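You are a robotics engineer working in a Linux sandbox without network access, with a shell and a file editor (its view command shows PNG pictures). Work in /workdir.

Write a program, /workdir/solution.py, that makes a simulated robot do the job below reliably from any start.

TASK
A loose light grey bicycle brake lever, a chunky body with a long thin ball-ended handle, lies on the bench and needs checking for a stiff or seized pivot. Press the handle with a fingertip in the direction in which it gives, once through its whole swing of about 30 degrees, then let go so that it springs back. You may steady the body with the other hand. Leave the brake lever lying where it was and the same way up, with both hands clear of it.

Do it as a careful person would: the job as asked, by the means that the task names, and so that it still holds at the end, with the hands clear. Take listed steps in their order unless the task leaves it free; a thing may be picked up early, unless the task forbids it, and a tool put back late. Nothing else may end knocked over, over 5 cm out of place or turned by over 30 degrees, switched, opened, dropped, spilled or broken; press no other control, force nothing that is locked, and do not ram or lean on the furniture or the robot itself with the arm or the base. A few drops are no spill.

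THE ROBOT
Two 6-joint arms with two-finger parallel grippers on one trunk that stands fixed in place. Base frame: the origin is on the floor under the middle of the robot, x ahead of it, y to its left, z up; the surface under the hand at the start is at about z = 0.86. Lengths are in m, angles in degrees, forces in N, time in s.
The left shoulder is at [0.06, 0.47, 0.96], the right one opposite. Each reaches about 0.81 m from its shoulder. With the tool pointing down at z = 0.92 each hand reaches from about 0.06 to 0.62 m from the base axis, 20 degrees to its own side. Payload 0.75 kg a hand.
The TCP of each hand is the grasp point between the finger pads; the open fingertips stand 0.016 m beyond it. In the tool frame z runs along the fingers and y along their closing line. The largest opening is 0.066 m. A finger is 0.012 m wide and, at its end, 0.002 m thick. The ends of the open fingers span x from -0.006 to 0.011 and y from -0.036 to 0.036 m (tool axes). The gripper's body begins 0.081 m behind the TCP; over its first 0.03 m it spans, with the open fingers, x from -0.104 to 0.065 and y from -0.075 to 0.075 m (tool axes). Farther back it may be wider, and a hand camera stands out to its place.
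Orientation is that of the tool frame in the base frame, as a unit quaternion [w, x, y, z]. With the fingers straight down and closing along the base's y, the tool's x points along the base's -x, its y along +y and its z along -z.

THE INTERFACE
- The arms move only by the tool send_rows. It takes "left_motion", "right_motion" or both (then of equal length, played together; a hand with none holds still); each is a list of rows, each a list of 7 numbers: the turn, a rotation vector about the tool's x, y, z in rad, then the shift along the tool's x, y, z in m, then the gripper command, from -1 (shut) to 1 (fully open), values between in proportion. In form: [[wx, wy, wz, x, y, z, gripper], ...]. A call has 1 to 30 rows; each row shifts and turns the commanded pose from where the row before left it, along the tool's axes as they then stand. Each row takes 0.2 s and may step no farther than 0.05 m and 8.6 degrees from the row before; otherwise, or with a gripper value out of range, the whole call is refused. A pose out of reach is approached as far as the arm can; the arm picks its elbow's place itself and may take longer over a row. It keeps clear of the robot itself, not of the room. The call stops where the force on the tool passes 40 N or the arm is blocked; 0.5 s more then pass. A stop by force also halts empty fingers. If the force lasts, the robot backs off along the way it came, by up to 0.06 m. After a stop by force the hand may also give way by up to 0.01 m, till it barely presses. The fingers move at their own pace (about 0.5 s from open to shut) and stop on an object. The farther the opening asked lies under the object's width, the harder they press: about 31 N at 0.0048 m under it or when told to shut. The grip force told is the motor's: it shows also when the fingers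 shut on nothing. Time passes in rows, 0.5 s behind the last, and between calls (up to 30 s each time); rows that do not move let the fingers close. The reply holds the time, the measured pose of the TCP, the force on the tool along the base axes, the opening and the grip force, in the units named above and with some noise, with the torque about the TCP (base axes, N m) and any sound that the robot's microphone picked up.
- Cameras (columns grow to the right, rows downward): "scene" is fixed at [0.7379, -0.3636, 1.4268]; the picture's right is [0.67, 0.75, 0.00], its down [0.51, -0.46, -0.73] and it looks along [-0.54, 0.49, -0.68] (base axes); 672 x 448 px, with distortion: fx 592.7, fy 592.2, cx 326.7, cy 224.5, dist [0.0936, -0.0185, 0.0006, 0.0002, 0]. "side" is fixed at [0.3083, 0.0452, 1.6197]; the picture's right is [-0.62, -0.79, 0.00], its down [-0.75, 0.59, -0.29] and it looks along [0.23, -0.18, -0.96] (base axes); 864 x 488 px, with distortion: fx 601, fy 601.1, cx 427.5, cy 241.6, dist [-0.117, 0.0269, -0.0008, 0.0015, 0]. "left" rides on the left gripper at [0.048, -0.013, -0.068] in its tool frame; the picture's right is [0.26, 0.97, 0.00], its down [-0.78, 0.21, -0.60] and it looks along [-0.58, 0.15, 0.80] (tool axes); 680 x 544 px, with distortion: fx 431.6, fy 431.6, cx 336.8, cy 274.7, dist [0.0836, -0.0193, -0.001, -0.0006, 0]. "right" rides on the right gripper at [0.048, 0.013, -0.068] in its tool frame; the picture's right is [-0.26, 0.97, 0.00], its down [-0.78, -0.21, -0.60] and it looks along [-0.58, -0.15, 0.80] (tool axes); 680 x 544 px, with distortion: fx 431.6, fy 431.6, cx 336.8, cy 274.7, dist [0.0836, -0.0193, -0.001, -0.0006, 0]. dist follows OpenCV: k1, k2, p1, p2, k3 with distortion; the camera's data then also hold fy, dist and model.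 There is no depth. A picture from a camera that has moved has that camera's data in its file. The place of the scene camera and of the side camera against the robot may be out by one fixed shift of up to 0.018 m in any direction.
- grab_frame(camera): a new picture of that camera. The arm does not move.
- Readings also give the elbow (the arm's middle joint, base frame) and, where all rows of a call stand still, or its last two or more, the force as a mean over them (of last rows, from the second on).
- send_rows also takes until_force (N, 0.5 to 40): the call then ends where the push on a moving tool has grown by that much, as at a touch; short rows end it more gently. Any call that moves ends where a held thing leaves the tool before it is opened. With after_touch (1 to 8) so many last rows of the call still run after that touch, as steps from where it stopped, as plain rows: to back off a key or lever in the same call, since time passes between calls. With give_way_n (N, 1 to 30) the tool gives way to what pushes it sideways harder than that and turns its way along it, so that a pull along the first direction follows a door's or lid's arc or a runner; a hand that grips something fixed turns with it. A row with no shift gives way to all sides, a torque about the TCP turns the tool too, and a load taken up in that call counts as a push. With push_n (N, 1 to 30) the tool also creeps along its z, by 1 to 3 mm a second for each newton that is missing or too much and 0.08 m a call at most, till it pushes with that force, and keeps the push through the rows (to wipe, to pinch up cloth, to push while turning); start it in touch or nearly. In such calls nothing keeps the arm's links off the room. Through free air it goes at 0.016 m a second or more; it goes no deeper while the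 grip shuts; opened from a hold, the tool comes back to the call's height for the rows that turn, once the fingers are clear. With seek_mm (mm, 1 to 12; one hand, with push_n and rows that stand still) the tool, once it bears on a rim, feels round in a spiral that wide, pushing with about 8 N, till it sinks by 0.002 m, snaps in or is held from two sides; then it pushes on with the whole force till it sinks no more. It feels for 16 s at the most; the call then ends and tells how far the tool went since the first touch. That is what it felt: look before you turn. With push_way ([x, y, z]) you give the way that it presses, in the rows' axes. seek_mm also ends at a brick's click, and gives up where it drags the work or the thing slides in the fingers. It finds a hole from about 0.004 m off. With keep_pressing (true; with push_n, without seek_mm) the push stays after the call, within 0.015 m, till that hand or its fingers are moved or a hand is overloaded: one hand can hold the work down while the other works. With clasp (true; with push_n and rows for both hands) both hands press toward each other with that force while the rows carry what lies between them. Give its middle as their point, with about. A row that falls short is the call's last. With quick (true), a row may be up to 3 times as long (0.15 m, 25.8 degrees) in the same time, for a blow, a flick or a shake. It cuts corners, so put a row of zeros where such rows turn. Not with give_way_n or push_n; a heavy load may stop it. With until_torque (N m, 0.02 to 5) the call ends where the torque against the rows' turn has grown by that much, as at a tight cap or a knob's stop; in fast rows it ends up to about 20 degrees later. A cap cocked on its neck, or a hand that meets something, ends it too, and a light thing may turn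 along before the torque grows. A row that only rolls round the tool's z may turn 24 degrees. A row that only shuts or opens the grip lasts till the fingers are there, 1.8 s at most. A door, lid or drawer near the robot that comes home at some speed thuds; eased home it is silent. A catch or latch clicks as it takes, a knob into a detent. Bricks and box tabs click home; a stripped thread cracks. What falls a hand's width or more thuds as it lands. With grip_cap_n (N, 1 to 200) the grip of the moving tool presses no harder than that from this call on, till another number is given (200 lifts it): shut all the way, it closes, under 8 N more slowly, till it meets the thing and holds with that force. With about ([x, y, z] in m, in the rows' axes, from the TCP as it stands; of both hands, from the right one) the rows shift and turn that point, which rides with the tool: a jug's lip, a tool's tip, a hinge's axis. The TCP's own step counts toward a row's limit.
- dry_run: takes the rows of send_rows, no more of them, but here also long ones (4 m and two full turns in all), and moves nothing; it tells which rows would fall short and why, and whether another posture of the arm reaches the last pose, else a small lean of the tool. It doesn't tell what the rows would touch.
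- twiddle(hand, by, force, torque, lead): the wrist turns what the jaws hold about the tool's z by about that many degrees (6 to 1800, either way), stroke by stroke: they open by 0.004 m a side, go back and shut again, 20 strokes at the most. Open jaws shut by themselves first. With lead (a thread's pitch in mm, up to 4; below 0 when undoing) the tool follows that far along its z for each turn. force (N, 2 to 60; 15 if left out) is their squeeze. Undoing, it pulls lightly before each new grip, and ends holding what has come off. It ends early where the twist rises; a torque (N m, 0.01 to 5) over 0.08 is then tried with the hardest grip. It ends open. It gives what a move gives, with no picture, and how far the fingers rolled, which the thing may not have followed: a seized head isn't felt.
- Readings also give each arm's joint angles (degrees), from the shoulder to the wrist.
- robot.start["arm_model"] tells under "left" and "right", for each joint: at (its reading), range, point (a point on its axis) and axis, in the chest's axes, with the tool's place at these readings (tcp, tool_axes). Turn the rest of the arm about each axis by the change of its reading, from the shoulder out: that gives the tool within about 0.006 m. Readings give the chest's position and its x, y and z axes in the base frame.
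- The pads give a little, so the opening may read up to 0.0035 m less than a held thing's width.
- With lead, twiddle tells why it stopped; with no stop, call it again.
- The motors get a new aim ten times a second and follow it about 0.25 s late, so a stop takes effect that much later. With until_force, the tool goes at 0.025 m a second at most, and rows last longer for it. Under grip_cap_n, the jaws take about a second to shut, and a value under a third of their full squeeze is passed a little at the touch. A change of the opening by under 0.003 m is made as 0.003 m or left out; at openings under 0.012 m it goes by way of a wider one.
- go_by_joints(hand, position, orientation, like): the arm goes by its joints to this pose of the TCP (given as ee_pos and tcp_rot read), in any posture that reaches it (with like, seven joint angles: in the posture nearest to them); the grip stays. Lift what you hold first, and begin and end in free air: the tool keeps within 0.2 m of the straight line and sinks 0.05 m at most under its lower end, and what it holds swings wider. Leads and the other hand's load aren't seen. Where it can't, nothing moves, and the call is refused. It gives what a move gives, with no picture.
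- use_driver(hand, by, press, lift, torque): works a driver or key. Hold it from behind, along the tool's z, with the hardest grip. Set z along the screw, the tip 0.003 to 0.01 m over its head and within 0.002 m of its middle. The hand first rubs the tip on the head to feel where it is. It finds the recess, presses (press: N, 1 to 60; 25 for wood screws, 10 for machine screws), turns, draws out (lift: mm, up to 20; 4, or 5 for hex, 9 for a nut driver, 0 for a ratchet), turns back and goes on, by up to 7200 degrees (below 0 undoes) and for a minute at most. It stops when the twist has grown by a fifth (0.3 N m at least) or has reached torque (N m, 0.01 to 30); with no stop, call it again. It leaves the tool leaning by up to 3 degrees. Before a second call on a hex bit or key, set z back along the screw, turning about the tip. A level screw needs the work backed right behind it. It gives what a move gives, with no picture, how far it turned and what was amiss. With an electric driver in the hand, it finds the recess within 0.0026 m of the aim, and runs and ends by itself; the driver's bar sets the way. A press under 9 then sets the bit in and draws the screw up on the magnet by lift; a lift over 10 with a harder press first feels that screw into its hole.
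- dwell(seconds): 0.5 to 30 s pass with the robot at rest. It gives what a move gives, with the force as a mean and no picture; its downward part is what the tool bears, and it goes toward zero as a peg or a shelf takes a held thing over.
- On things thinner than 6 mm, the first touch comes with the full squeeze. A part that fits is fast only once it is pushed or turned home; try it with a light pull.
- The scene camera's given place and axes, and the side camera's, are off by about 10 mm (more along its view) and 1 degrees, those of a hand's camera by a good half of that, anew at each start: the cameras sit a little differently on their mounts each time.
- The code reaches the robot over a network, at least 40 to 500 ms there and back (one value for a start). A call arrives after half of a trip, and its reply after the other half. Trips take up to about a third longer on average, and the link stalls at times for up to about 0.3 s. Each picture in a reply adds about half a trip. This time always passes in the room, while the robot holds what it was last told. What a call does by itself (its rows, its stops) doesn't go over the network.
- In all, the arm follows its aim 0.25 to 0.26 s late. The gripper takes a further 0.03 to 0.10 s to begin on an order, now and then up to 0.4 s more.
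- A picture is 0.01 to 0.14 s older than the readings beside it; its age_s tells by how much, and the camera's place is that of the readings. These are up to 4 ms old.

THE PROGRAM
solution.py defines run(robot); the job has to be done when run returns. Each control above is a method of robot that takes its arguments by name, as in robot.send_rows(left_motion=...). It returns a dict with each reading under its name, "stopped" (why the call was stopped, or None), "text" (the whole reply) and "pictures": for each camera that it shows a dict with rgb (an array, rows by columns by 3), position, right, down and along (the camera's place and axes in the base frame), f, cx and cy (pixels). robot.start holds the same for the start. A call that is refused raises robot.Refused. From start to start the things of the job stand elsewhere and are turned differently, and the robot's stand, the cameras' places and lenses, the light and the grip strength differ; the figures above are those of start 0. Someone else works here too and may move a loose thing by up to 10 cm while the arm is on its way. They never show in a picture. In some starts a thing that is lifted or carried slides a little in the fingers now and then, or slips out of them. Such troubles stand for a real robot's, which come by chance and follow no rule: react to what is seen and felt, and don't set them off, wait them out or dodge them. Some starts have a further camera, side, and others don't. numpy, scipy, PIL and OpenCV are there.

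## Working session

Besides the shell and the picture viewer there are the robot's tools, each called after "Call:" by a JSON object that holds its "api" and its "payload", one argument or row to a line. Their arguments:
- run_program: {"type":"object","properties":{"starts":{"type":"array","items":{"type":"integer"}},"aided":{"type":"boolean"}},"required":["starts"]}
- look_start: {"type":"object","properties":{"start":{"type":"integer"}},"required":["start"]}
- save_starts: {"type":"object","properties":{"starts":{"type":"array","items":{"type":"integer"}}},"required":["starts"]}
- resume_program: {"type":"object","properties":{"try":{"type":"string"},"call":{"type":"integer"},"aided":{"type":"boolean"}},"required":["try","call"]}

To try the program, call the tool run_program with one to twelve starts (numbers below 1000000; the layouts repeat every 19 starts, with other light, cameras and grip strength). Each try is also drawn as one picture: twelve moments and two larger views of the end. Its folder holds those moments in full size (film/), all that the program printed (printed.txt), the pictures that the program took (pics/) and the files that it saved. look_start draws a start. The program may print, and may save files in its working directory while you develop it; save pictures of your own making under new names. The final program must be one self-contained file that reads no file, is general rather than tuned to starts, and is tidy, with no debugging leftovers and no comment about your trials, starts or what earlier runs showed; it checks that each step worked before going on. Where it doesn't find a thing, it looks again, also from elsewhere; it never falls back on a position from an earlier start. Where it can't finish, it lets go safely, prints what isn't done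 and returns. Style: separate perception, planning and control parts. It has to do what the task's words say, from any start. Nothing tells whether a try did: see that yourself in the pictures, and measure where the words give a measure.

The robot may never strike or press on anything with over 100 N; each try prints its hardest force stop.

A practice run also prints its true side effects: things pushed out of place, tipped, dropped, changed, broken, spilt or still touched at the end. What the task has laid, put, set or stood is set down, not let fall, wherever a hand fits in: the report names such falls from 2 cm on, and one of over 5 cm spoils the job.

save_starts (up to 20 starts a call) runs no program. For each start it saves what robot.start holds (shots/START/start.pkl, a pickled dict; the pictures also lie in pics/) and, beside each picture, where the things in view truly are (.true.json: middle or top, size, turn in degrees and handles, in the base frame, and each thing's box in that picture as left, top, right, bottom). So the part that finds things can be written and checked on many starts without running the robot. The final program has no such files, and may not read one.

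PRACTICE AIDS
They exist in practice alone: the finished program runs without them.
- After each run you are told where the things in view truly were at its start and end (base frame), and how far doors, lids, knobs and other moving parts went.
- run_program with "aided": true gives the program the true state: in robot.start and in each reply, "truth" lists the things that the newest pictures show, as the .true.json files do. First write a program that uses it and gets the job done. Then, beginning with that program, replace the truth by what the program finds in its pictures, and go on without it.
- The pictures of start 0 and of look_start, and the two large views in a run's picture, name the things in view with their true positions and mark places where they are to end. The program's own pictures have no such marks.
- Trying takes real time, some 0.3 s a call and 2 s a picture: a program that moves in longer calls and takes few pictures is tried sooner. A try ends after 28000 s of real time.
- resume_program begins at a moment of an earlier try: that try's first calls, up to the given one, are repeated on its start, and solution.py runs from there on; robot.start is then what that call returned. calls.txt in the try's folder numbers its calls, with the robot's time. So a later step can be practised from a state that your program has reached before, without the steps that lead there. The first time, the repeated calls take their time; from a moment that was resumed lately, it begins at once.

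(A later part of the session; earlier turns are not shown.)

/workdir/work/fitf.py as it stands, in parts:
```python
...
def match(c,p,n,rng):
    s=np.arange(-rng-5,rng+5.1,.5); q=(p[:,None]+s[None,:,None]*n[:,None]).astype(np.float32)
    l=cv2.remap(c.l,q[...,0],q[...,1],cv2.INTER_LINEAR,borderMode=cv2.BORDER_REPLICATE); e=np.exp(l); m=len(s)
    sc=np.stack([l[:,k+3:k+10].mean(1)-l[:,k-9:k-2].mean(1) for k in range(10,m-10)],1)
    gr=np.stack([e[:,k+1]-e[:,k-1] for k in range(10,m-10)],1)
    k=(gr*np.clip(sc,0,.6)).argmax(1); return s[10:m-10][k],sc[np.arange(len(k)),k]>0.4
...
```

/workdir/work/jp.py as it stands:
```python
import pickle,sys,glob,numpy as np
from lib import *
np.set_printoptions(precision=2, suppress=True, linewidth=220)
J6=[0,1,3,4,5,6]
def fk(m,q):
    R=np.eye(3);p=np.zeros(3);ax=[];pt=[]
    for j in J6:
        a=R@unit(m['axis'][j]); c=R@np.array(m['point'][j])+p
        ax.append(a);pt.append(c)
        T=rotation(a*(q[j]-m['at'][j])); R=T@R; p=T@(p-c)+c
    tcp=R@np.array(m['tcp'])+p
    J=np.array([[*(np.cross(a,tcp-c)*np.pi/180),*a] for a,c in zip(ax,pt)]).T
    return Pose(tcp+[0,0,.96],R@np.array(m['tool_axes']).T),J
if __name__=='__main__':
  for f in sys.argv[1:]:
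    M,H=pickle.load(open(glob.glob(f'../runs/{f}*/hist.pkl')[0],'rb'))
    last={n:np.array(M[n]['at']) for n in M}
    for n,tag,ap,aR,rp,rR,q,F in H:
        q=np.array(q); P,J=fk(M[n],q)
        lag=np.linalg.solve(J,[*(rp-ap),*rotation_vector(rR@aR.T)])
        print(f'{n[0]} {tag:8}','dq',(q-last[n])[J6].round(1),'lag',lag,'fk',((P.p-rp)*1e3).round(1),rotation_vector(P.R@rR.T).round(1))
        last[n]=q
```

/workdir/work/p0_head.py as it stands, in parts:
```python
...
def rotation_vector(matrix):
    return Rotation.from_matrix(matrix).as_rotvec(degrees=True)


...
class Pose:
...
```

```bash
cd /workdir; ls runs; ls runs/*009* ; cat runs/*009*/printed.txt | cut -c1-260; cat work/clr.py; cat work/sheet.py
```

```text
002_start0
003_start4
004_start4
005_start18
006_start18
006_start4
007_start4
008_start4
009_start4
calls.txt
film
film.png
ov00.jpg
ov01.jpg
ov02.jpg
ov03.jpg
ov04.jpg
ov05.jpg
ov06.jpg
ov07.jpg
ov08.jpg
ov09.jpg
ov10.jpg
ov11.jpg
ov12.jpg
ov13.jpg
ov14.jpg
ov15.jpg
ov16.jpg
ov17.jpg
ov18.jpg
ov19.jpg
ov20.jpg
ov21.jpg
ov22.jpg
ov23.jpg
ov24.jpg
ov25.jpg
ov26.jpg
ov27.jpg
ov28.jpg
ov29.jpg
ov30.jpg
pics
printed.txt
solution.py
t6.3 l  err [-1.9  2.7  5.5] [-1.  -0.7  0.1] lag [ 0.2  0.3 -0.2 -0.2  0.3  0.5] wd 0.360 F [  5. -11.   6.] w 66.0  
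t8.8 r view err [ 2.5  0.3 -2.7] [-0.4 -0.1  0.4] lag [-0.3 -0.   0.1  0.2  0.5 -0.7] wd 0.528 F [-12. -18.  -5.] w 66.0  
     look0 r  [378.7 -17.2 857.2] yaw 3.9 sw 0.0+-0.0 skew [1.8 3.5 0.6] q 0.96 0.88 n347 tip [ -6.6  -5.6 150.4] T (-0.0, [0.38, 0.0, 0.882], -90.0, 0)
t11.8 r park err [ 0.7 -1.2 -1.2] [ 0.3  0.1 -0.1] lag [-0.1  1.7 -0.3  0.3  0.2 -0.1] wd 0.496 F [16. 12.  4.] w 66.0  
t15.3 l view err [0.1 1.  1.6] [ 0.3 -0.5 -0.4] lag [-0.  -0.9  0.8 -0.3  0.   0.2] wd 0.532 F [-7. 21. -5.] w 66.0  
     look1 l  [381.2  -3.5 851.9] yaw 6.0 sw 0.0+-0.0 skew [1.  0.3 2.4] q 0.93 1.00 n232 tip [-46.2   2.5 119.8] T (-0.0, [0.38, 0.0, 0.882], -90.0, 0)
t18.9 l above err [ 1.2 -0.5  0.5] [-0.   0.   0.2] lag [-0.1 -0.6  0.3 -0.1  0.3 -0.2] wd 0.540 F [-6. 23. -3.] w 66.0  
     look2 l above [386.4  -4.3 853.4] yaw 6.2 sw 0.0+-0.0 skew [-0.3 -0.4  2.3] q 0.92 1.00 n191 tip [-48.9  10.4  44.1] T (-0.0, [0.38, 0.0, 0.882], -90.0, 0)
t20.1 l above err [ 0.3 -0.1 -0.1] [-0.2  0.1 -0.2] lag [ 0.1 -0.8  0.6 -0.1 -0.1  0. ] wd 0.546 F [-8. 23. -2.] w 66.0  
     look3 l above [386.6  -5.3 853.8] yaw 6.3 sw 0.0+-0.0 skew [-0.6 -0.5  2.2] q 0.90 0.98 n209 tip [-44.9  10.5  44.4] T (-0.0, [0.38, 0.0, 0.882], -90.0, 0)
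t21.8 l behind err [ 0.  -1.6 -0.9] [-0.4  0.1  0.1] lag [ 0.1 -0.6 -0.4  0.1  0.1 -0. ] wd 0.543 F [ 1. -6.  6.] w 66.0  
     look4 l behind [388.1  -4.3 856.4] yaw 6.1 sw 0.0+-0.0 skew [-2.1 -3.4  2.3] q 0.92 1.00 n223 tip [-41.6   8.    8.9] T (-0.0, [0.38, 0.0, 0.882], -90.0, 0)
t23.0 l behind err [ 0.2 -0.4 -0.4] [-0.1 -0.4  0.1] lag [ 0.2 -0.6  0.7 -0.5 -0.3  0.6] wd 0.550 F [-10.  23.  -1.] w 66.0  
     look5 l behind [387.9  -5.2 856.3] yaw 6.2 sw 0.0+-0.0 skew [-2.1 -2.9  2.3] q 0.90 1.00 n232 tip [-39.8  11.4  11.8] T (-0.0, [0.38, 0.0, 0.882], -90.0, 0)
t24.6 l in err [ 0.  -0.   2.8] [ 0.2 -0.1  0. ] lag [ 0.3 -0.6  0.2  0.   0.7  0.4] wd 0.552 F [-10.  19.   0.] w 66.0  
     look6 l in [388.4  -7.3 856.1] yaw 6.1 sw 0.0+-0.0 skew [ 0.7 -2.6  2.4] q 0.88 0.99 n353 tip [-16.2  19.1  13.1] T (-0.0, [0.38, 0.0, 0.882], -90.0, 0)
t25.8 l in err [ 0.1  0.9 -6.2] [0.6 0.5 0. ] lag [ 0.2  1.4 -0.7 -0.3  0.9 -0.3] wd 0.545 F [  9. -23.  -0.] w 65.7  
     look7 l in [388.4  -7.3 855.5] yaw 6.0 sw -0.0+-0.0 skew [-0.1 -2.2  2.5] q 0.87 0.92 n327 tip [-15.9  17.3   4.2] T (-0.0, [0.38, 0.0, 0.882], -90.0, 0)
t27.0 l in err [-0.4  2.1 -2.4] [0.4 0.2 0.4] lag [-0.2  1.6  0.4  0.  -0.  -0.1] wd 0.545 F [ 4. -8. -5.] w 66.0  
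     look8 l in [388.3  -7.3 855.9] yaw 6.1 sw -0.0+-0.0 skew [ 0.3 -2.2  2.4] q 0.87 0.86 n326 tip [-16.1  18.9   7.2] T (-0.0, [0.38, 0.0, 0.882], -90.0, 0)
  grip left 0.0527 28.9 
     look9 l held [388.2  -4.3 857.2] yaw 7.6 sw -0.0+-0.0 skew [ 0.8 -1.8  1.9] q 0.90 1.00 n303 tip [-16.1  15.8   8.3] T (-0.0, [0.379, 0.003, 0.884], -88.0, 1)
       left F [1.1, -0.9, -0.9] [-0.21, 0.03, -0.13]
  grip right 0.04 0.1 
t34.2 r above err [-1.8  1.5  1.3] [-0.2 -0.1  0.3] lag [-0.  -0.1 -0.1 -0.1  0.3  0.1] wd 0.541 F [-20. -16.  -5.] w 40.0  
     look10 r above [376.4 -20.  862.7] yaw 4.8 sw 0.0+-0.0 skew [ 2.   3.3 -0.7] q 0.00 0.81 n237 tip [ 90.1 -51.6  71.3] T (-0.0, [0.379, 0.002, 0.885], -88.0, 1)
t36.2 r down err [-1.8  2.7  3.2] [ 0.3 -0.5  0.3] lag [ 0.3 -0.5 -0.1 -0.1 -0.1  0.1] wd 0.529 F [4. 3. 6.] w 40.0  
     look11 r down [376.4 -20.3 864. ] yaw 4.7 sw 0.0+-0.0 skew [ 2.8  3.9 -0.7] q 0.00 0.74 n303 tip [ 88.4 -50.9  27.7] T (-0.0, [0.379, 0.002, 0.886], -88.0, 1)
t37.4 r down err [ 1.2 -1.2 -2.4] [-0.   0.3 -0.4] lag [ 0.1 -0.3 -0.1  0.3  0.2 -0.4] wd 0.530 F [-7. -6.  2.] w 40.0  
     look12 r down [376.2 -20.9 864.3] yaw 4.5 sw 0.0+-0.0 skew [ 3.3  4.2 -0.5] q 0.00 0.72 n294 tip [ 91.4 -54.6  23. ] T (-0.0, [0.379, 0.002, 0.886], -88.0, 1)
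t39.2 r push5 err [-1.3  1.9 -1.4] [-0.2  0.3  0. ] lag [ 0.2  2.  -0.4  0.3  0.2 -0.1] wd 0.516 F [18. 16. -2.] w 40.6  
       left F [0.8, -5.6, -5.0] [0.33, 0.05, -0.33] 0.0527 28.6 [67.7, 43.5, 0.0, 62.4, -29.3, 74.0, -89.2]
     look13 l swing [383.   -9.2 860.1] yaw 6.5 sw 0.6+-0.3 skew [ 0.7 -2.1  2.5] q 0.89 0.97 n296 tip [-16.   15.9   7.8] T (0.5, [0.374, -0.002, 0.886], -90.0, 1)
t41.1 r push10 err [-0.1  1.1  2.3] [ 0.2 -0.2  0.5] lag [ 0.3  1.9 -0.6  0.5  0.3 -0.6] wd 0.501 F [20. 18. -2.] w 40.6  
       left F [-0.8, -6.5, -4.9] [0.42, 0.06, -0.41] 0.0527 28.9 [67.9, 43.4, 0.0, 62.4, -29.3, 73.9, -89.6]
     look14 l swing [382.  -10.  860.8] yaw 6.0 sw 3.7+-0.3 skew [ 1.  -2.2  2.6] q 0.85 1.00 n290 tip [-16.2  15.7   7.7] T (3.8, [0.373, -0.003, 0.887], -90.0, 1)
t43.1 r push15 err [0.7 1.9 2.3] [ 0.2 -0.4  0.3] lag [ 0.4  1.8 -0.9  0.6  0.3 -0.8] wd 0.487 F [19. 18. -0.] w 40.9  
       left F [-0.3, -7.0, -4.2] [0.59, 0.1, -0.57] 0.0527 29.5 [68.0, 43.4, 0.0, 62.3, -29.3, 73.9, -90.2]
     look15 l swing [380.8 -11.6 861.3] yaw 5.6 sw 6.9+-0.3 skew [ 0.9 -2.3  2.8] q 0.87 1.00 n297 tip [-15.9  15.9   7.5] T (6.9, [0.373, -0.004, 0.887], -91.0, 0)
t45.2 r push20 err [-0.3  1.   2.1] [ 0.4 -0.5 -0.1] lag [ 0.5  1.4 -0.5  0.6 -0.4 -0.7] wd 0.470 F [18. 19.  0.] w 40.9  
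       left F [-0.8, -8.7, -4.7] [0.69, 0.1, -0.75] 0.0527 28.9 [68.2, 43.4, 0.0, 62.3, -29.2, 73.8, -90.8]
     look16 l swing [379.3 -13.1 861.4] yaw 4.9 sw 10.5+-0.3 skew [ 0.5 -2.5  3. ] q 0.89 1.00 n306 tip [-16.4  15.7   7.9] T (10.6, [0.371, -0.006, 0.888], -92.0, 0)
t47.1 r push25 err [1.  1.4 2.3] [-0.1 -0.   0.3] lag [ 0.5  1.5 -1.2  0.6  0.2 -0.9] wd 0.461 F [19. 18.  0.] w 40.9  
       left F [0.3, -10.8, -4.8] [0.74, 0.06, -0.87] 0.0527 28.9 [68.4, 43.3, 0.0, 62.3, -29.2, 73.7, -91.2]
     look17 l swing [377.4 -14.8 861.6] yaw 4.5 sw 13.4+-0.2 skew [ 0.3 -2.5  3.1] q 0.88 1.00 n308 tip [-16.   15.9   7.8] T (13.4, [0.369, -0.008, 0.888], -93.0, 0)
t49.1 r push30 err [ 0.7 -0.8  1.8] [ 0.4 -0.4 -0.1] lag [ 0.4  1.2 -0.8  0.7 -0.4 -1. ] wd 0.445 F [18. 20.  1.] w 41.2  
       left F [-1.6, -11.6, -5.1] [0.84, 0.06, -0.98] 0.0527 29.0 [68.6, 43.3, 0.0, 62.3, -29.1, 73.7, -91.8]
     look18 l swing [375.3 -16.4 861.5] yaw 3.9 sw 17.2+-0.2 skew [ 0.  -2.7  3.4] q 0.88 1.00 n308 tip [-16.5  15.9   7.9] T (17.2, [0.367, -0.009, 0.888], -93.0, 1)
t51.1 r push35 err [ 1.8 -0.8  1.3] [ 0.  -0.1  0. ] lag [ 0.2  1.1 -1.   0.7 -0.3 -1.3] wd 0.435 F [20. 17.  1.] w 41.2  
       left F [-3.1, -10.8, -3.4] [0.68, -0.04, -1.14] 0.0527 28.9 [68.9, 43.3, 0.0, 62.3, -28.9, 73.7, -92.1]
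     look19 l swing [372.5 -17.9 861.7] yaw 3.6 sw 19.9+-0.2 skew [-0.4 -2.9  3.6] q 0.87 1.00 n301 tip [-16.2  15.6   7.6] T (20.0, [0.365, -0.011, 0.888], -94.0, 1)
t53.0 r push40 err [ 2.7 -1.7  1.7] [-0.3 -0.2 -0.1] lag [-0.1  1.1 -1.4  0.3  0.2 -1.3] wd 0.425 F [20. 18.  0.] w 41.5  
       left F [-4.4, -10.5, -5.0] [0.61, -0.13, -1.34] 0.053 29.1 [69.1, 43.3, 0.0, 62.3, -28.8, 73.6, -92.3]
     look20 l swing [370.7 -19.5 861.4] yaw 2.9 sw 22.4+-0.2 skew [-1.  -1.9  3.8] q 0.86 0.98 n298 tip [-17.   15.6   7.3] T (22.4, [0.363, -0.013, 0.888], -95.0, 2)
t55.1 r push45 err [ 3.3 -2.4  0.6] [ 0.4 -0.6 -0.4] lag [-0.5  0.9 -0.9 -0.1 -0.7 -1. ] wd 0.413 F [22. 17.  2.] w 41.8  
       left F [-5.6, -9.2, -4.5] [0.43, -0.18, -1.56] 0.053 29.2 [69.3, 43.3, 0.0, 62.4, -28.6, 73.6, -92.7]
     look21 l swing [368.4 -20.3 860.9] yaw 2.4 sw 25.7+-0.3 skew [-1.8 -1.5  3.9] q 0.85 0.97 n288 tip [-16.8  15.1   7.7] T (25.8, [0.361, -0.014, 0.888], -95.0, 3)
t57.3 r push50 err [ 6.8 -1.7  2.5] [ 0.6 -0.7 -0.5] lag [-1.3  0.9 -1.2 -0.3 -0.5 -1.1] wd 0.408 F [20. 11. -0.] w 41.8  
       left F [-5.9, -7.5, -5.4] [0.14, -0.27, -1.69] 0.0533 29.5 [69.3, 43.3, 0.0, 62.4, -28.4, 73.7, -92.7]
     look22 l swing [367.5 -20.3 860.2] yaw 2.2 sw 26.9+-0.3 skew [-4.4  3.   4.1] q 0.88 0.99 n292 tip [-18.2  14.8   6.3] T (27.2, [0.359, -0.014, 0.89], -95.0, 8)
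t59.6 r push55 err [1.  1.4 3.6] [ 0.3 -0.4  0.1] lag [-1.2  0.7 -1.5 -0.4 -0.4 -1.1] wd 0.402 F [21. 14.  1.] w 41.8  ['heard: thud']
       left F [-6.7, -6.7, -4.0] [0.37, 0.14, -1.45] 0.0552 28.7 [69.4, 43.3, 0.0, 62.5, -28.3, 73.9, -92.9]
     look23 l swing [364.8 -20.9 859. ] yaw -0.4 sw 25.1+-0.4 skew [-8.1  8.5  4.6] q 0.86 0.95 n277 tip [-18.   14.2   6.3] T (25.6, [0.357, -0.015, 0.892], -98.0, 14)
t61.6 r push60 err [ 2.1 -0.7  1.2] [ 0.4 -0.2 -0.2] lag [-1.5  0.6 -1.4 -0.5 -0.8 -1. ] wd 0.396 F [23. 12.  1.] w 42.2  
       left F [-7.3, -5.2, -2.9] [0.33, 0.05, -1.65] 0.0552 29.4 [69.4, 43.3, 0.0, 62.5, -28.3, 73.9, -93.2]
     look24 l swing [364.4 -21.  859.3] yaw -0.5 sw 29.9+-0.3 skew [-8.8  8.7  4.6] q 0.89 0.98 n283 tip [-18.1  13.9   6. ] T (30.0, [0.357, -0.015, 0.892], -98.0, 14)
t64.1 r back err [0.6 1.7 9. ] [ 0.3 -0.9  0.6] lag [ 0.4 -1.2 -0.4 -0.4 -0.4 -0.3] wd 0.408 F [-5. -4.  4.] w 41.2  
     look25 l swing [364.5 -21.4 859.2] yaw -0.3 sw 19.8+-0.4 skew [-9.3  9.   4.6] q 0.88 0.73 n259 tip [-18.1  13.9   6.2] T (18.7, [0.357, -0.015, 0.892], -98.0, 15)
t66.7 r back err [-3.   1.3 -1.5] [0.1 0.2 0.3] lag [ 0.7 -1.2 -0.   0.1 -1.  -0.7] wd 0.423 F [-8. -2.  3.] w 41.2  
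     look26 l swing [366.6 -20.5 859.5] yaw -0.8 sw 12.1+-0.4 skew [-7.4  0.4  4. ] q 0.73 0.77 n263 tip [-16.   15.    7.3] T (13.7, [0.36, -0.014, 0.887], -100.0, 5)
t69.3 r back err [-4.5  1.2 -4.3] [-0.3  1.1 -0. ] lag [ 1.  -0.9  0.   0.5 -0.4 -0.5] wd 0.446 F [-10.  -3.   1.] w 40.9  
     look27 l swing [371.5 -18.  863.2] yaw -1.3 sw 8.9+-0.3 skew [-6.  -6.4  3.3] q 0.69 0.99 n283 tip [-15.4  14.8   5.9] T (8.3, [0.365, -0.011, 0.886], -99.0, 5)
t71.9 r back err [-3.1  0.4 -4.1] [-0.3  0.7  0.3] lag [ 1.1 -0.5  0.1  0.8 -0.  -0.7] wd 0.471 F [-17.  -5.  -1.] w 40.6  
     look28 l swing [377.4 -14.9 864.4] yaw -0.7 sw 3.0+-0.3 skew [-3.3 -8.3  2.7] q 0.74 1.00 n302 tip [-14.8  15.2   6.5] T (2.8, [0.371, -0.008, 0.887], -97.0, 6)
t74.5 r back err [ 1.3 -2.9 -1.4] [-0.4  0.1 -0.5] lag [ 0.9 -0.5  0.2  0.4  0.1 -0.2] wd 0.500 F [-21. -10.  -1.] w 40.0  
     look29 l swing [384.5 -10.8 865.7] yaw 1.0 sw -0.2+-0.2 skew [  1.3 -10.3   1.8] q 0.85 0.99 n326 tip [-13.3  16.4   7.6] T (-0.0, [0.378, -0.003, 0.887], -94.0, 8)
t77.1 r back err [ 5.  -6.  -1.8] [-0.2  0.2 -1.3] lag [ 0.2 -0.4  0.3  0.2 -0.   0.5] wd 0.529 F [-20. -12.  -1.] w 40.0  
     look30 l swing [388.3  -8.9 867.5] yaw 5.2 sw 0.1+-0.3 skew [  5.6 -10.8   0.9] q 0.80 1.00 n280 tip [-15.1  16.9   6.8] T (-0.0, [0.38, -0.001, 0.889], -89.0, 10)
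t78.9 r up err [ -0.5   2.2 -15.4] [-0.4  1.8 -0.8] lag [ 0.2  2.2  0.3  0.1 -0.2 -0.2] wd 0.554 F [ -3.  -1. -10.] w 40.0  
  grip left 0.066 0.1 
t82.3 l up err [-0.7  0.9 -0.3] [ 0.   0.  -0.1] lag [-0.1  1.3  1.  -0.3 -0.3  0. ] wd 0.549 F [ 0.  3. -8.] w 66.0  
   TRUTH  (-0.0, [0.385, 0.009, 0.883], -76.0, 3)
from lib import *
from scipy.spatial import cKDTree
def axes(heading,lean,closing):
    z=about_z(heading)@rotation([0,-lean,0])@-UP; y=about_z(closing)[:,0]; y=unit(y-UP*(y@z)/z[2]); return np.column_stack([np.cross(y,z),y,z])
def box(a,b):
    return np.stack(np.meshgrid(*[np.linspace(l,h,max(2,int((h-l)/6)+1)) for l,h in zip(a,b)]),-1).reshape(-1,3)/1e3
parts={'slider':box((-30,-75,-115),(30,75,-70)),'cam':box((30,-25,-85),(62,25,-55)),'brk':box((-104,-25,-135),(-30,25,-81)),'wrist':box((-35,-35,-240),(35,35,-115)),'fing':box((-13,-45,-70),(19,45,-20))}
def tip_pose(tip,R): return Pose(np.array(tip)-R@FINGERTIP,R)
L=tip_pose(about_z(13)@[-.0118,.0196,.010],axes(13,30,-77))
for s in (80,94):
  for hd in (56,66,76,86):
    for lean in (25,32):
      out=[]
      for rot in (30,38):
        R=axes(hd,lean,56); c=(ROD_START+s*ROD_WAY)/1e3
        P=Pose(np.zeros(3),about_z(-rot))@Pose(c-R@[.0054,.0145,-.0016],R)
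        best=min((cKDTree(L.apply(a)).query(P.apply(b))[0].min(),ka,kb) for ka,a in parts.items() for kb,b in parts.items())
        out.append(f'{best[0]*1e3:.0f} {best[1]}-{best[2]}')
      print(s,hd,lean,out,'overhang %.0f'%np.degrees(np.arcsin(R[2,1])))
import sys,glob,cv2,numpy as np
d=glob.glob(f'/workdir/runs/{sys.argv[1]}*')[0]; fs=sorted(glob.glob(d+'/ov*.jpg'))
if len(sys.argv)>2: fs=[fs[int(k)] for k in sys.argv[2:]]
n=4 if len(fs)>6 else 3; w=1600//n
ims=[cv2.resize(cv2.imread(f),(w,int(w*.8)),interpolation=cv2.INTER_AREA) for f in fs]
while len(ims)%n: ims.append(ims[0]*0)
cv2.imwrite('/workdir/work/z.png',np.vstack([np.hstack(ims[r:r+n]) for r in range(0,len(ims),n)]))
```

View /workdir/start0/pics/000_scene.png

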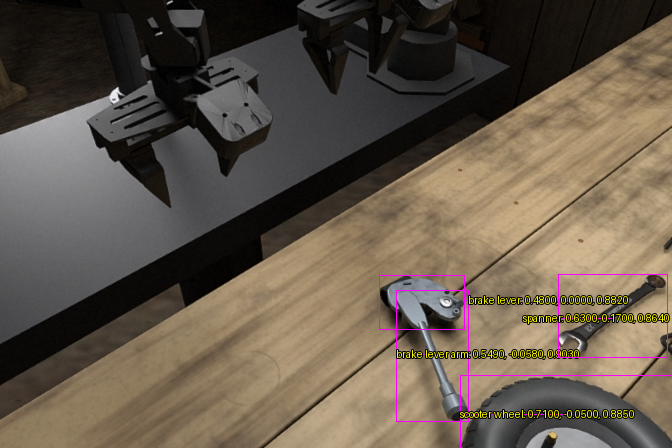

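View /workdir/start0/pics/000_side.png

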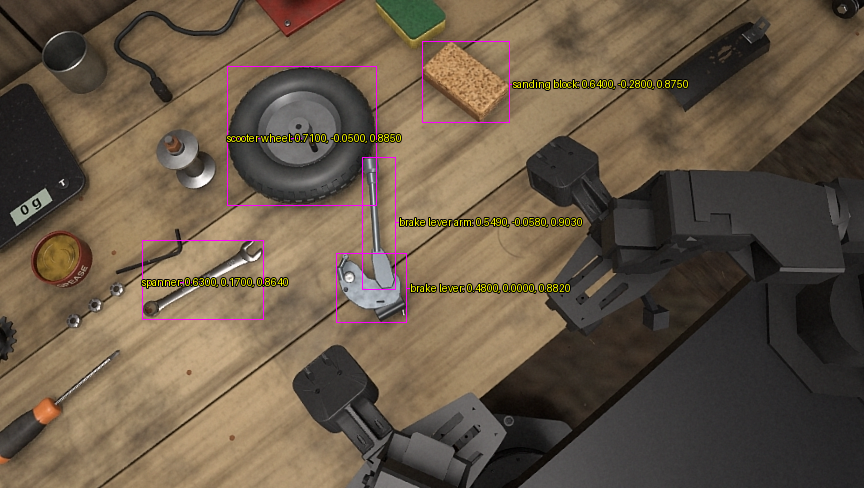

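View /workdir/runs/009_start4/film.png

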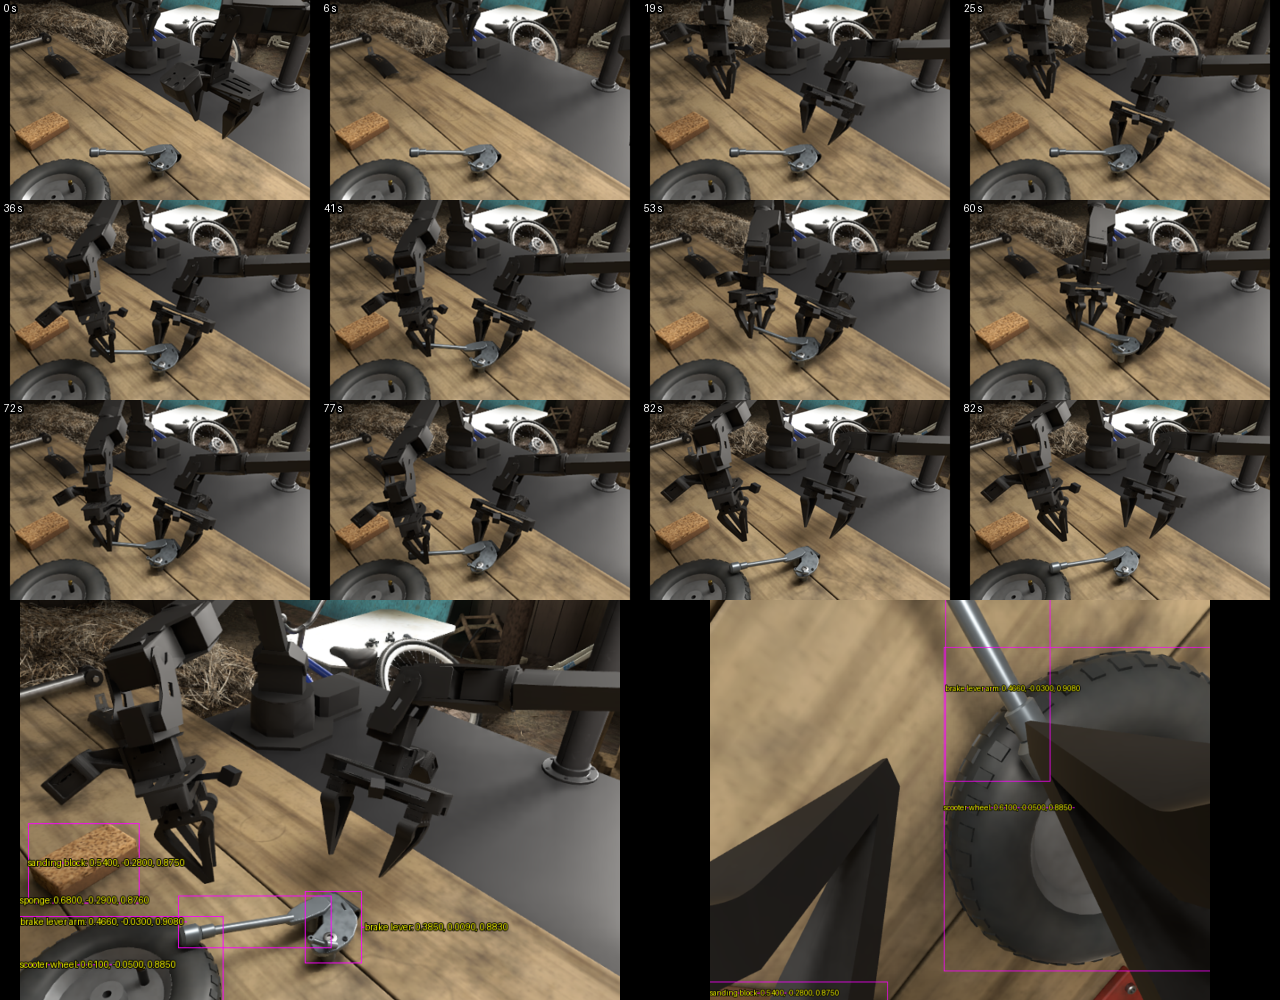

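```bash
cd /workdir; python3 - <<'E'
import pickle,json,glob
for s in range(19):
    d=pickle.load(open(f'shots/{s}/start.pkl','rb'))
    t=json.load(open(glob.glob(f'shots/{s}/pics/*scene*.true.json')[0]))
    t=t if isinstance(t,list) else t.get('things',t)
    L=[x for x in t if x['name']=='brake lever'][0]
    print(s,L.get('centre'),L.get('yaw'),list(d['pictures']),d['left_ee_pos'],d['right_ee_pos'],d['chest position'])
print(d['arm_model'])
print(t)
E
```

```text
0 [0.48, 0.0, 0.882] -90.0 ['scene', 'right', 'left', 'side'] [0.2791, 0.0804, 1.0619] [0.3122, -0.1679, 1.0455] [0.0001, -0.0002, 0.9601]
1 [0.38, 0.05, 0.882] -90.0 ['scene', 'right', 'left', 'side'] [0.3357, 0.1138, 1.0148] [0.3336, -0.1192, 1.015] [-0.0001, 0.0, 0.96]
2 [0.48, 0.05, 0.882] -90.0 ['scene', 'right', 'left', 'side'] [0.3384, 0.1046, 1.014] [0.3103, -0.1708, 1.1006] [-0.0002, -0.0001, 0.96]
3 [0.48, 0.05, 0.882] -90.0 ['scene', 'right', 'left', 'side'] [0.2764, 0.0896, 1.0659] [0.3217, -0.1482, 1.015] [0.0, 0.0001, 0.9599]
4 [0.38, 0.0, 0.882] -90.0 ['scene', 'right', 'left', 'side'] [0.3436, 0.0858, 1.0135] [0.296, -0.1947, 1.1017] [0.0001, -0.0, 0.96]
5 [0.53, 0.15, 0.882] -90.0 ['scene', 'right', 'left', 'side'] [0.3136, 0.1651, 1.0493] [0.3449, -0.0789, 1.0134] [0.0, 0.0002, 0.9599]
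6 [0.48, 0.05, 0.882] -90.0 ['scene', 'right', 'left', 'side'] [0.3368, 0.1085, 1.014] [0.2745, -0.0945, 1.0786] [-0.0001, -0.0, 0.96]
7 [0.38, 0.1, 0.882] -90.0 ['scene', 'right', 'left', 'side'] [0.3062, 0.1792, 1.1201] [0.3277, -0.1341, 1.0403] [0.0001, -0.0, 0.96]
8 [0.53, 0.1, 0.882] -90.0 ['scene', 'right', 'left', 'side'] [0.364, 0.2063, 1.0509] [0.3402, -0.095, 1.0139] [-0.0, -0.0, 0.9599]
9 [0.53, 0.15, 0.882] -90.0 ['scene', 'right', 'left', 'side'] [0.2599, 0.129, 1.0861] [0.2732, -0.0982, 1.0895] [0.0001, 0.0001, 0.9599]
10 [0.48, 0.05, 0.882] -90.0 ['scene', 'right', 'left', 'side'] [0.3271, 0.1349, 1.0152] [0.3123, -0.1675, 1.1053] [-0.0, -0.0, 0.9599]
11 [0.48, 0.0, 0.882] -90.0 ['scene', 'right', 'left', 'side'] [0.343, 0.0885, 1.014] [0.348, -0.2316, 1.0793] [-0.0001, -0.0, 0.96]
12 [0.53, 0.1, 0.882] -90.0 ['scene', 'right', 'left', 'side'] [0.3544, 0.2229, 1.0493] [0.3356, -0.113, 1.0143] [0.0, 0.0002, 0.96]
13 [0.48, 0.05, 0.882] -90.0 ['scene', 'right', 'left', 'side'] [0.2667, 0.1134, 1.0841] [0.3216, -0.1473, 1.015] [-0.0001, -0.0002, 0.96]
14 [0.43, 0.05, 0.882] -90.0 ['scene', 'right', 'left', 'side'] [0.3335, 0.1193, 1.0386] [0.31, -0.172, 1.0765] [0.0001, -0.0001, 0.96]
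15 [0.48, 0.15, 0.882] -90.0 ['scene', 'right', 'left', 'side'] [0.3039, 0.1821, 1.0856] [0.3374, -0.1081, 1.0141] [0.0, 0.0, 0.96]
16 [0.53, 0.0, 0.882] -90.0 ['scene', 'right', 'left', 'side'] [0.3425, 0.0896, 1.0387] [0.3472, -0.234, 1.0796] [0.0001, 0.0002, 0.96]
17 [0.48, 0.05, 0.882] -90.0 ['scene', 'right', 'left', 'side'] [0.3302, 0.1284, 1.0433] [0.3111, -0.1698, 1.0519] [0.0, -0.0002, 0.9599]
18 [0.43, 0.05, 0.882] -90.0 ['scene', 'right', 'left', 'side'] [0.3312, 0.1258, 1.0149] [0.3702, -0.1947, 1.015] [-0.0001, 0.0001, 0.96]
{'left': {'at': [51.76, 16.16, 0.0, 77.09, 0.01, 87.43, 51.67], 'range': [[-175.0, 175.0], [-104.0, 70.0], [0.0, 0.0], [2.0, 178.0], [-175.0, 175.0], [-105.0, 126.0], [-175.0, 175.0]], 'point': [[0.06, 0.47, -0.048], [0.06, 0.47, 0.0], [0.06, 0.47, 0.0], [0.1471, 0.3595, 0.2716], [0.2707, 0.2026, 0.2602], [0.3324, 0.1242, 0.2546], [0.3317, 0.1252, 0.1498]], 'axis': [[0.0, 0.0, -1.0], [0.7855, 0.6189, 0.0], [0.0, 0.0, 0.0], [0.7855, 0.6189, 0.0], [-0.6179, 0.7842, 0.0567], [0.7855, 0.6189, -0.0002], [0.0076, -0.0092, 0.9999]], 'slides': [False, False, False, False, False, False, False], 'tcp': [0.331, 0.1261, 0.0548], 'tool_axes': [[-1.0, 0.0009, 0.0068], [0.0009, 1.0, 0.0092], [-0.0068, 0.0092, -0.9999]]}, 'right': {'at': [41.61, 11.61, 0.0, 83.58, -0.01, 85.56, 41.57], 'range': [[-175.0, 175.0], [-104.0, 70.0], [0.0, 0.0], [2.0, 178.0], [-175.0, 175.0], [-105.0, 126.0], [-175.0, 175.0]], 'point': [[0.06, -0.47, -0.0481], [0.06, -0.47, 0.0], [0.06, -0.47, 0.0], [0.1487, -0.3912, 0.2819], [0.2976, -0.2589, 0.2638], [0.3721, -0.1928, 0.2548], [0.3711, -0.1937, 0.15]], 'axis': [[0.0, 0.0, 1.0], [-0.6641, 0.7476, 0.0], [0.0, 0.0, 0.0], [-0.6641, 0.7476, 0.0], [0.7446, 0.6614, -0.0904], [-0.6641, 0.7476, -0.0001], [-0.0097, -0.0088, -0.9999]],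 'slides': [False, False, False, False, False, False, False], 'tcp': [0.3702, -0.1945, 0.055], 'tool_axes': [[-1.0, 0.0001, 0.0089], [0.0, 1.0, -0.0088], [-0.0089, -0.0088, -0.9999]]}}
[{'name': 'brake lever arm', 'centre': [0.499, -0.008, 0.903], 'moves': 'turns', 'axis': [0.0, 0.0, -1.0], 'pivot': [0.434, 0.029, 0.889], 'now': -0.0, 'shut_open': [0.0, 30.0], 'box': [168, 314, 335, 359]}, {'name': 'brake lever', 'centre': [0.43, 0.05, 0.882], 'size': [0.067, 0.1, 0.046], 'yaw': -90.0, 'tilt': 0, 'foot_top_z': [0.859, 0.905], 'box': [299, 310, 369, 386]}, {'name': 'sanding block', 'centre': [0.59, -0.23, 0.875], 'size': [0.11, 0.062, 0.03], 'yaw': -170.0, 'tilt': 0, 'foot_top_z': [0.86, 0.89], 'box': [-13, 253, 114, 351]}, {'name': 'spanner', 'centre': [0.58, 0.22, 0.864], 'size': [0.174, 0.03, 0.009], 'yaw': -96.0, 'tilt': 1, 'foot_top_z': [0.858, 0.869], 'handles': [[0.579, 0.219, 0.864]]}, {'name': 'right bench drawer', 'centre': [0.474, -0.25, 0.723], 'handles': [[0.24, -0.25, 0.745]], 'moves': 'slides', 'axis': [-1.0, 0.0, 0.0], 'now': 0.0, 'shut_open': [0.0, 0.34]}, {'name': 'scooter wheel', 'centre': [0.66, 0.0, 0.885], 'size': [0.224, 0.224, 0.071], 'yaw': 180.0, 'tilt': 0, 'foot_top_z': [0.85, 0.92], 'box': [-12, 364, 228, 457]}, {'name': 'hex key', 'centre': [0.66, 0.26, 0.862], 'size': [0.095, 0.036, 0.005], 'yaw': -110.0, 'tilt': 0, 'foot_top_z': [0.86, 0.865], 'handles': [[0.649, 0.274, 0.862]]}, {'name': 'short mudguard', 'centre': [0.39, -0.55, 0.886], 'size': [0.195, 0.06, 0.052], 'yaw': -92.0, 'tilt': 0, 'foot_top_z': [0.86, 0.912], 'box': [27, 89, 120, 169]}, {'name': 'sponge', 'centre': [0.73, -0.24, 0.876], 'corners': [[0.685, -0.27, 0.863], [0.775, -0.27, 0.863], [0.775, -0.21, 0.863], [0.685, -0.21, 0.889]], 'top_z': 0.892}, {'name': 'hub nut', 'centre':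 [0.72, 0.145, 0.944], 'size': [0.02, 0.017, 0.012], 'yaw': 180.0, 'tilt': 0, 'foot_top_z': [0.938, 0.95]}, {'name': 'nut', 'centre': [0.64, 0.32, 0.864], 'size': [0.019, 0.016, 0.008], 'yaw': -140.0, 'tilt': 0, 'foot_top_z': [0.86, 0.868]}, {'name': 'wheel hub', 'centre': [0.72, 0.145, 0.909], 'size': [0.056, 0.056, 0.098], 'yaw': 180.0, 'tilt': 0, 'foot_top_z': [0.86, 0.958]}, {'name': 'nut', 'centre': [0.64, 0.355, 0.864], 'size': [0.019, 0.016, 0.008], 'yaw': -160.0, 'tilt': 0, 'foot_top_z': [0.86, 0.868]}, {'name': 'nut', 'centre': [0.64, 0.39, 0.864], 'size': [0.019, 0.016, 0.008], 'yaw': 180.0, 'tilt': 0, 'foot_top_z': [0.86, 0.868]}, {'name': 'cross screwdriver', 'centre': [0.56, 0.46, 0.875], 'size': [0.204, 0.034, 0.031], 'yaw': -85.0, 'tilt': 0, 'foot_top_z': [0.86, 0.891], 'handles': [[0.555, 0.516, 0.875]]}]
```

```bash
cd /workdir; find runs -name "*.pkl" | head; head -c 1500 work/jp3.py; echo; head -20 runs/009_start4/calls.txt | cut -c1-300
```

```text
runs/002_start0/log.pkl
runs/005_start18/hist.pkl
runs/003_start4/log.pkl
runs/006_start18/hist.pkl
runs/006_start4/hist.pkl
from jp import *
SH={'left':np.array([.06,.47,.96]),'right':np.array([.06,-.47,.96])}
def ik(m,q,P):
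    q=np.array(q,float)
    for _ in range(6):
        C,J=fk(m,q); q[J6]+=np.linalg.solve(J,[*(P.p-C.p),*rotation_vector(P.R@C.R.T)])
    return q
for f in sys.argv[1:]:
    M,H=pickle.load(open(glob.glob(f'../runs/{f}*/hist.pkl')[0],'rb'))
    for name in ('left','right'):
        last=np.array(M[name]['at']); D=[]
        for n,tag,ap,aR,rp,rR,q,F in H:
            if n!=name: continue
            q=ik(M[n],q,Pose(rp,rR)); qa=ik(M[n],q,Pose(ap,aR))
            wd=np.linalg.norm(rp-.1997*rR[:,2]-SH[n])
            D.append([wd,np.linalg.norm(F),*(q-last)[J6],*(q-qa)[J6]]); last=q
        D=np.array(D)[2:]
        print(f,name,'wd',D[:,0].min().round(3),D[:,0].max().round(3))
        for j in range(6):
            a=D[D[:,2+j]>.3,8+j]; b=D[D[:,2+j]<-.3,8+j]
            print('  j',J6[j]+1,'up',np.percentile(a,[10,50,90]),'down',np.percentile(b,[10,50,90]))
        for lo in np.arange(.40,.61,.015):
            s=(D[:,0]>=lo)&(D[:,0]<lo+.015)
            if s.any(): print('   wd %.3f'%lo,'n',s.sum(),'F',np.percentile(D[s,1],[50,100]))

1 6.3 s send_rows
2 8.8 s send_rows
3 8.8 s grab_frame
4 11.8 s send_rows
5 15.3 s send_rows
6 15.4 s grab_frame
7 18.9 s send_rows
8 18.9 s grab_frame
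9 20.1 s send_rows
10 20.1 s grab_frame
11 21.8 s send_rows
12 21.9 s grab_frame
13 23.0 s send_rows
14 23.1 s grab_frame
15 24.6 s send_rows
16 24.7 s grab_frame
17 25.8 s send_rows
18 25.9 s grab_frame
19 27.0 s send_rows
20 27.1 s grab_frame
```

```bash
cd /workdir/work; cat jp.py | head -30; python3 - <<'E'
import pickle
d=pickle.load(open('../runs/002_start0/log.pkl','rb')); print(type(d),len(d)); 
x=d[3] if isinstance(d,list) else d
print(type(x)); print({k:(v if k not in('pictures','text','truth') else '...') for k,v in x.items()} if isinstance(x,dict) else [type(y) for y in x])
E
```

```text
import pickle,sys,glob,numpy as np
from lib import *
np.set_printoptions(precision=2, suppress=True, linewidth=220)
J6=[0,1,3,4,5,6]
def fk(m,q):
    R=np.eye(3);p=np.zeros(3);ax=[];pt=[]
    for j in J6:
        a=R@unit(m['axis'][j]); c=R@np.array(m['point'][j])+p
        ax.append(a);pt.append(c)
        T=rotation(a*(q[j]-m['at'][j])); R=T@R; p=T@(p-c)+c
    tcp=R@np.array(m['tcp'])+p
    J=np.array([[*(np.cross(a,tcp-c)*np.pi/180),*a] for a,c in zip(ax,pt)]).T
    return Pose(tcp+[0,0,.96],R@np.array(m['tool_axes']).T),J
if __name__=='__main__':
  for f in sys.argv[1:]:
    M,H=pickle.load(open(glob.glob(f'../runs/{f}*/hist.pkl')[0],'rb'))
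    last={n:np.array(M[n]['at']) for n in M}
    for n,tag,ap,aR,rp,rR,q,F in H:
        q=np.array(q); P,J=fk(M[n],q)
        lag=np.linalg.solve(J,[*(rp-ap),*rotation_vector(rR@aR.T)])
        print(f'{n[0]} {tag:8}','dq',(q-last[n])[J6].round(1),'lag',lag,'fk',((P.p-rp)*1e3).round(1),rotation_vector(P.R@rR.T).round(1))
        last[n]=q
<class 'list'> 19
<class 'tuple'>
[<class 'str'>, <class 'str'>, <class 'dict'>]
```

```bash
cd /workdir/work; cat > kfit.py <<'E'
from jp import *
import re,ast
M=pickle.load(open('../shots/4/start.pkl','rb'))['arm_model']
Q=[];T=[]
for l in open('../runs/009_start4/printed.txt'):
    m=re.match(r'\s+left F (\[.*?\]) (\[.*?\]) \S+ \S+ (\[.*\])',l)
    if m:
        F,Mo,q=map(lambda s:np.array(ast.literal_eval(s)),m.groups())
        P,J=fk(M['left'],q); tau=J[:3].T@F*180/np.pi+J[3:].T@Mo
        Q.append(q[J6]);T.append(tau); print(q[J6],tau)
Q=np.array(Q);T=np.array(T)
for j in range(6): print(j,np.polyfit(Q[:,j],T[:,j],1)[0])
M,H=pickle.load(open('../runs/006_start18/hist.pkl','rb'))
def ik(m,q,P):
    q=np.array(q,float)
    for _ in range(6):
        C,J=fk(m,q); q[J6]+=np.linalg.solve(J,[*(P.p-C.p),*rotation_vector(P.R@C.R.T)])
    return q
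for name in ('left','right'):
  A=[];B=[]
  for f in ('005_start18','006_start18','006_start4'):
    M,H=pickle.load(open(f'../runs/{f}/hist.pkl','rb'))
    for n,tag,ap,aR,rp,rR,q,F in H:
        if n!=name: continue
        q=ik(M[n],q,Pose(rp,rR)); qa=ik(M[n],q,Pose(ap,aR)); P,J=fk(M[n],q); J[:3]*=180/np.pi
        G=np.linalg.inv(J.T)[:3]; A.append(np.hstack([G*(q-qa)[J6],G])); B.append(F)
  A=np.vstack(A);B=np.hstack(B); x=np.linalg.lstsq(A,B,rcond=None)[0]; print(name,len(B)//3,x[:6],x[6:],np.std(A@x-B))
E
python3 kfit.py
```

```text
[ 67.7  43.5  62.4 -29.3  74.  -89.2] [ 1.6   2.6   0.39  0.38 -1.02 -0.45]
[ 67.9  43.4  62.4 -29.3  73.9 -89.6] [ 2.69  2.62  0.39  0.62 -1.07 -0.56]
[ 68.   43.4  62.3 -29.3  73.9 -90.2] [ 2.75  2.37  0.19  0.43 -1.1  -0.78]
[ 68.2  43.4  62.3 -29.2  73.8 -90.8] [ 3.65  2.62  0.07  0.53 -1.41 -0.99]
[ 68.4  43.3  62.3 -29.2  73.7 -91.2] [ 3.84  2.53 -0.47  0.35 -1.89 -1.11]
[ 68.6  43.3  62.3 -29.1  73.7 -91.8] [ 5.06  2.78 -0.3   0.66 -1.92 -1.25]
[ 68.9  43.3  62.3 -28.9  73.7 -92.1] [ 5.68  1.76 -0.67  0.64 -1.92 -1.31]
[ 69.1  43.3  62.3 -28.8  73.6 -92.3] [ 6.4   2.6  -0.11  0.87 -1.98 -1.44]
[ 69.3  43.3  62.4 -28.6  73.6 -92.7] [ 6.81  2.26 -0.03  0.93 -1.94 -1.55]
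[ 69.3  43.3  62.4 -28.4  73.7 -92.7] [ 6.6   2.58  0.36  0.98 -1.92 -1.53]
[ 69.4  43.3  62.5 -28.3  73.9 -92.9] [ 6.51  2.26  0.56  1.32 -1.34 -1.47]
[ 69.4  43.3  62.5 -28.3  73.9 -93.2] [ 6.58  1.72  0.59  1.14 -1.15 -1.62]
0 2.905201854901646
1 1.7407717609247437
2 4.150773185034455
3 0.7328784242963118
4 2.8956895167063452
5 0.29471846888059827
left 200 [-0.35  1.03 -0.49  1.77  0.38  0.4 ] [-6.78 -0.95 -0.14  7.42  2.07  7.99] 7.3128091891736515
right 222 [-0.03  0.05 -0.03  0.02  0.05  0.02] [-3.89  1.4   1.13 -3.79  0.28  2.89] 14.42765430195936
```

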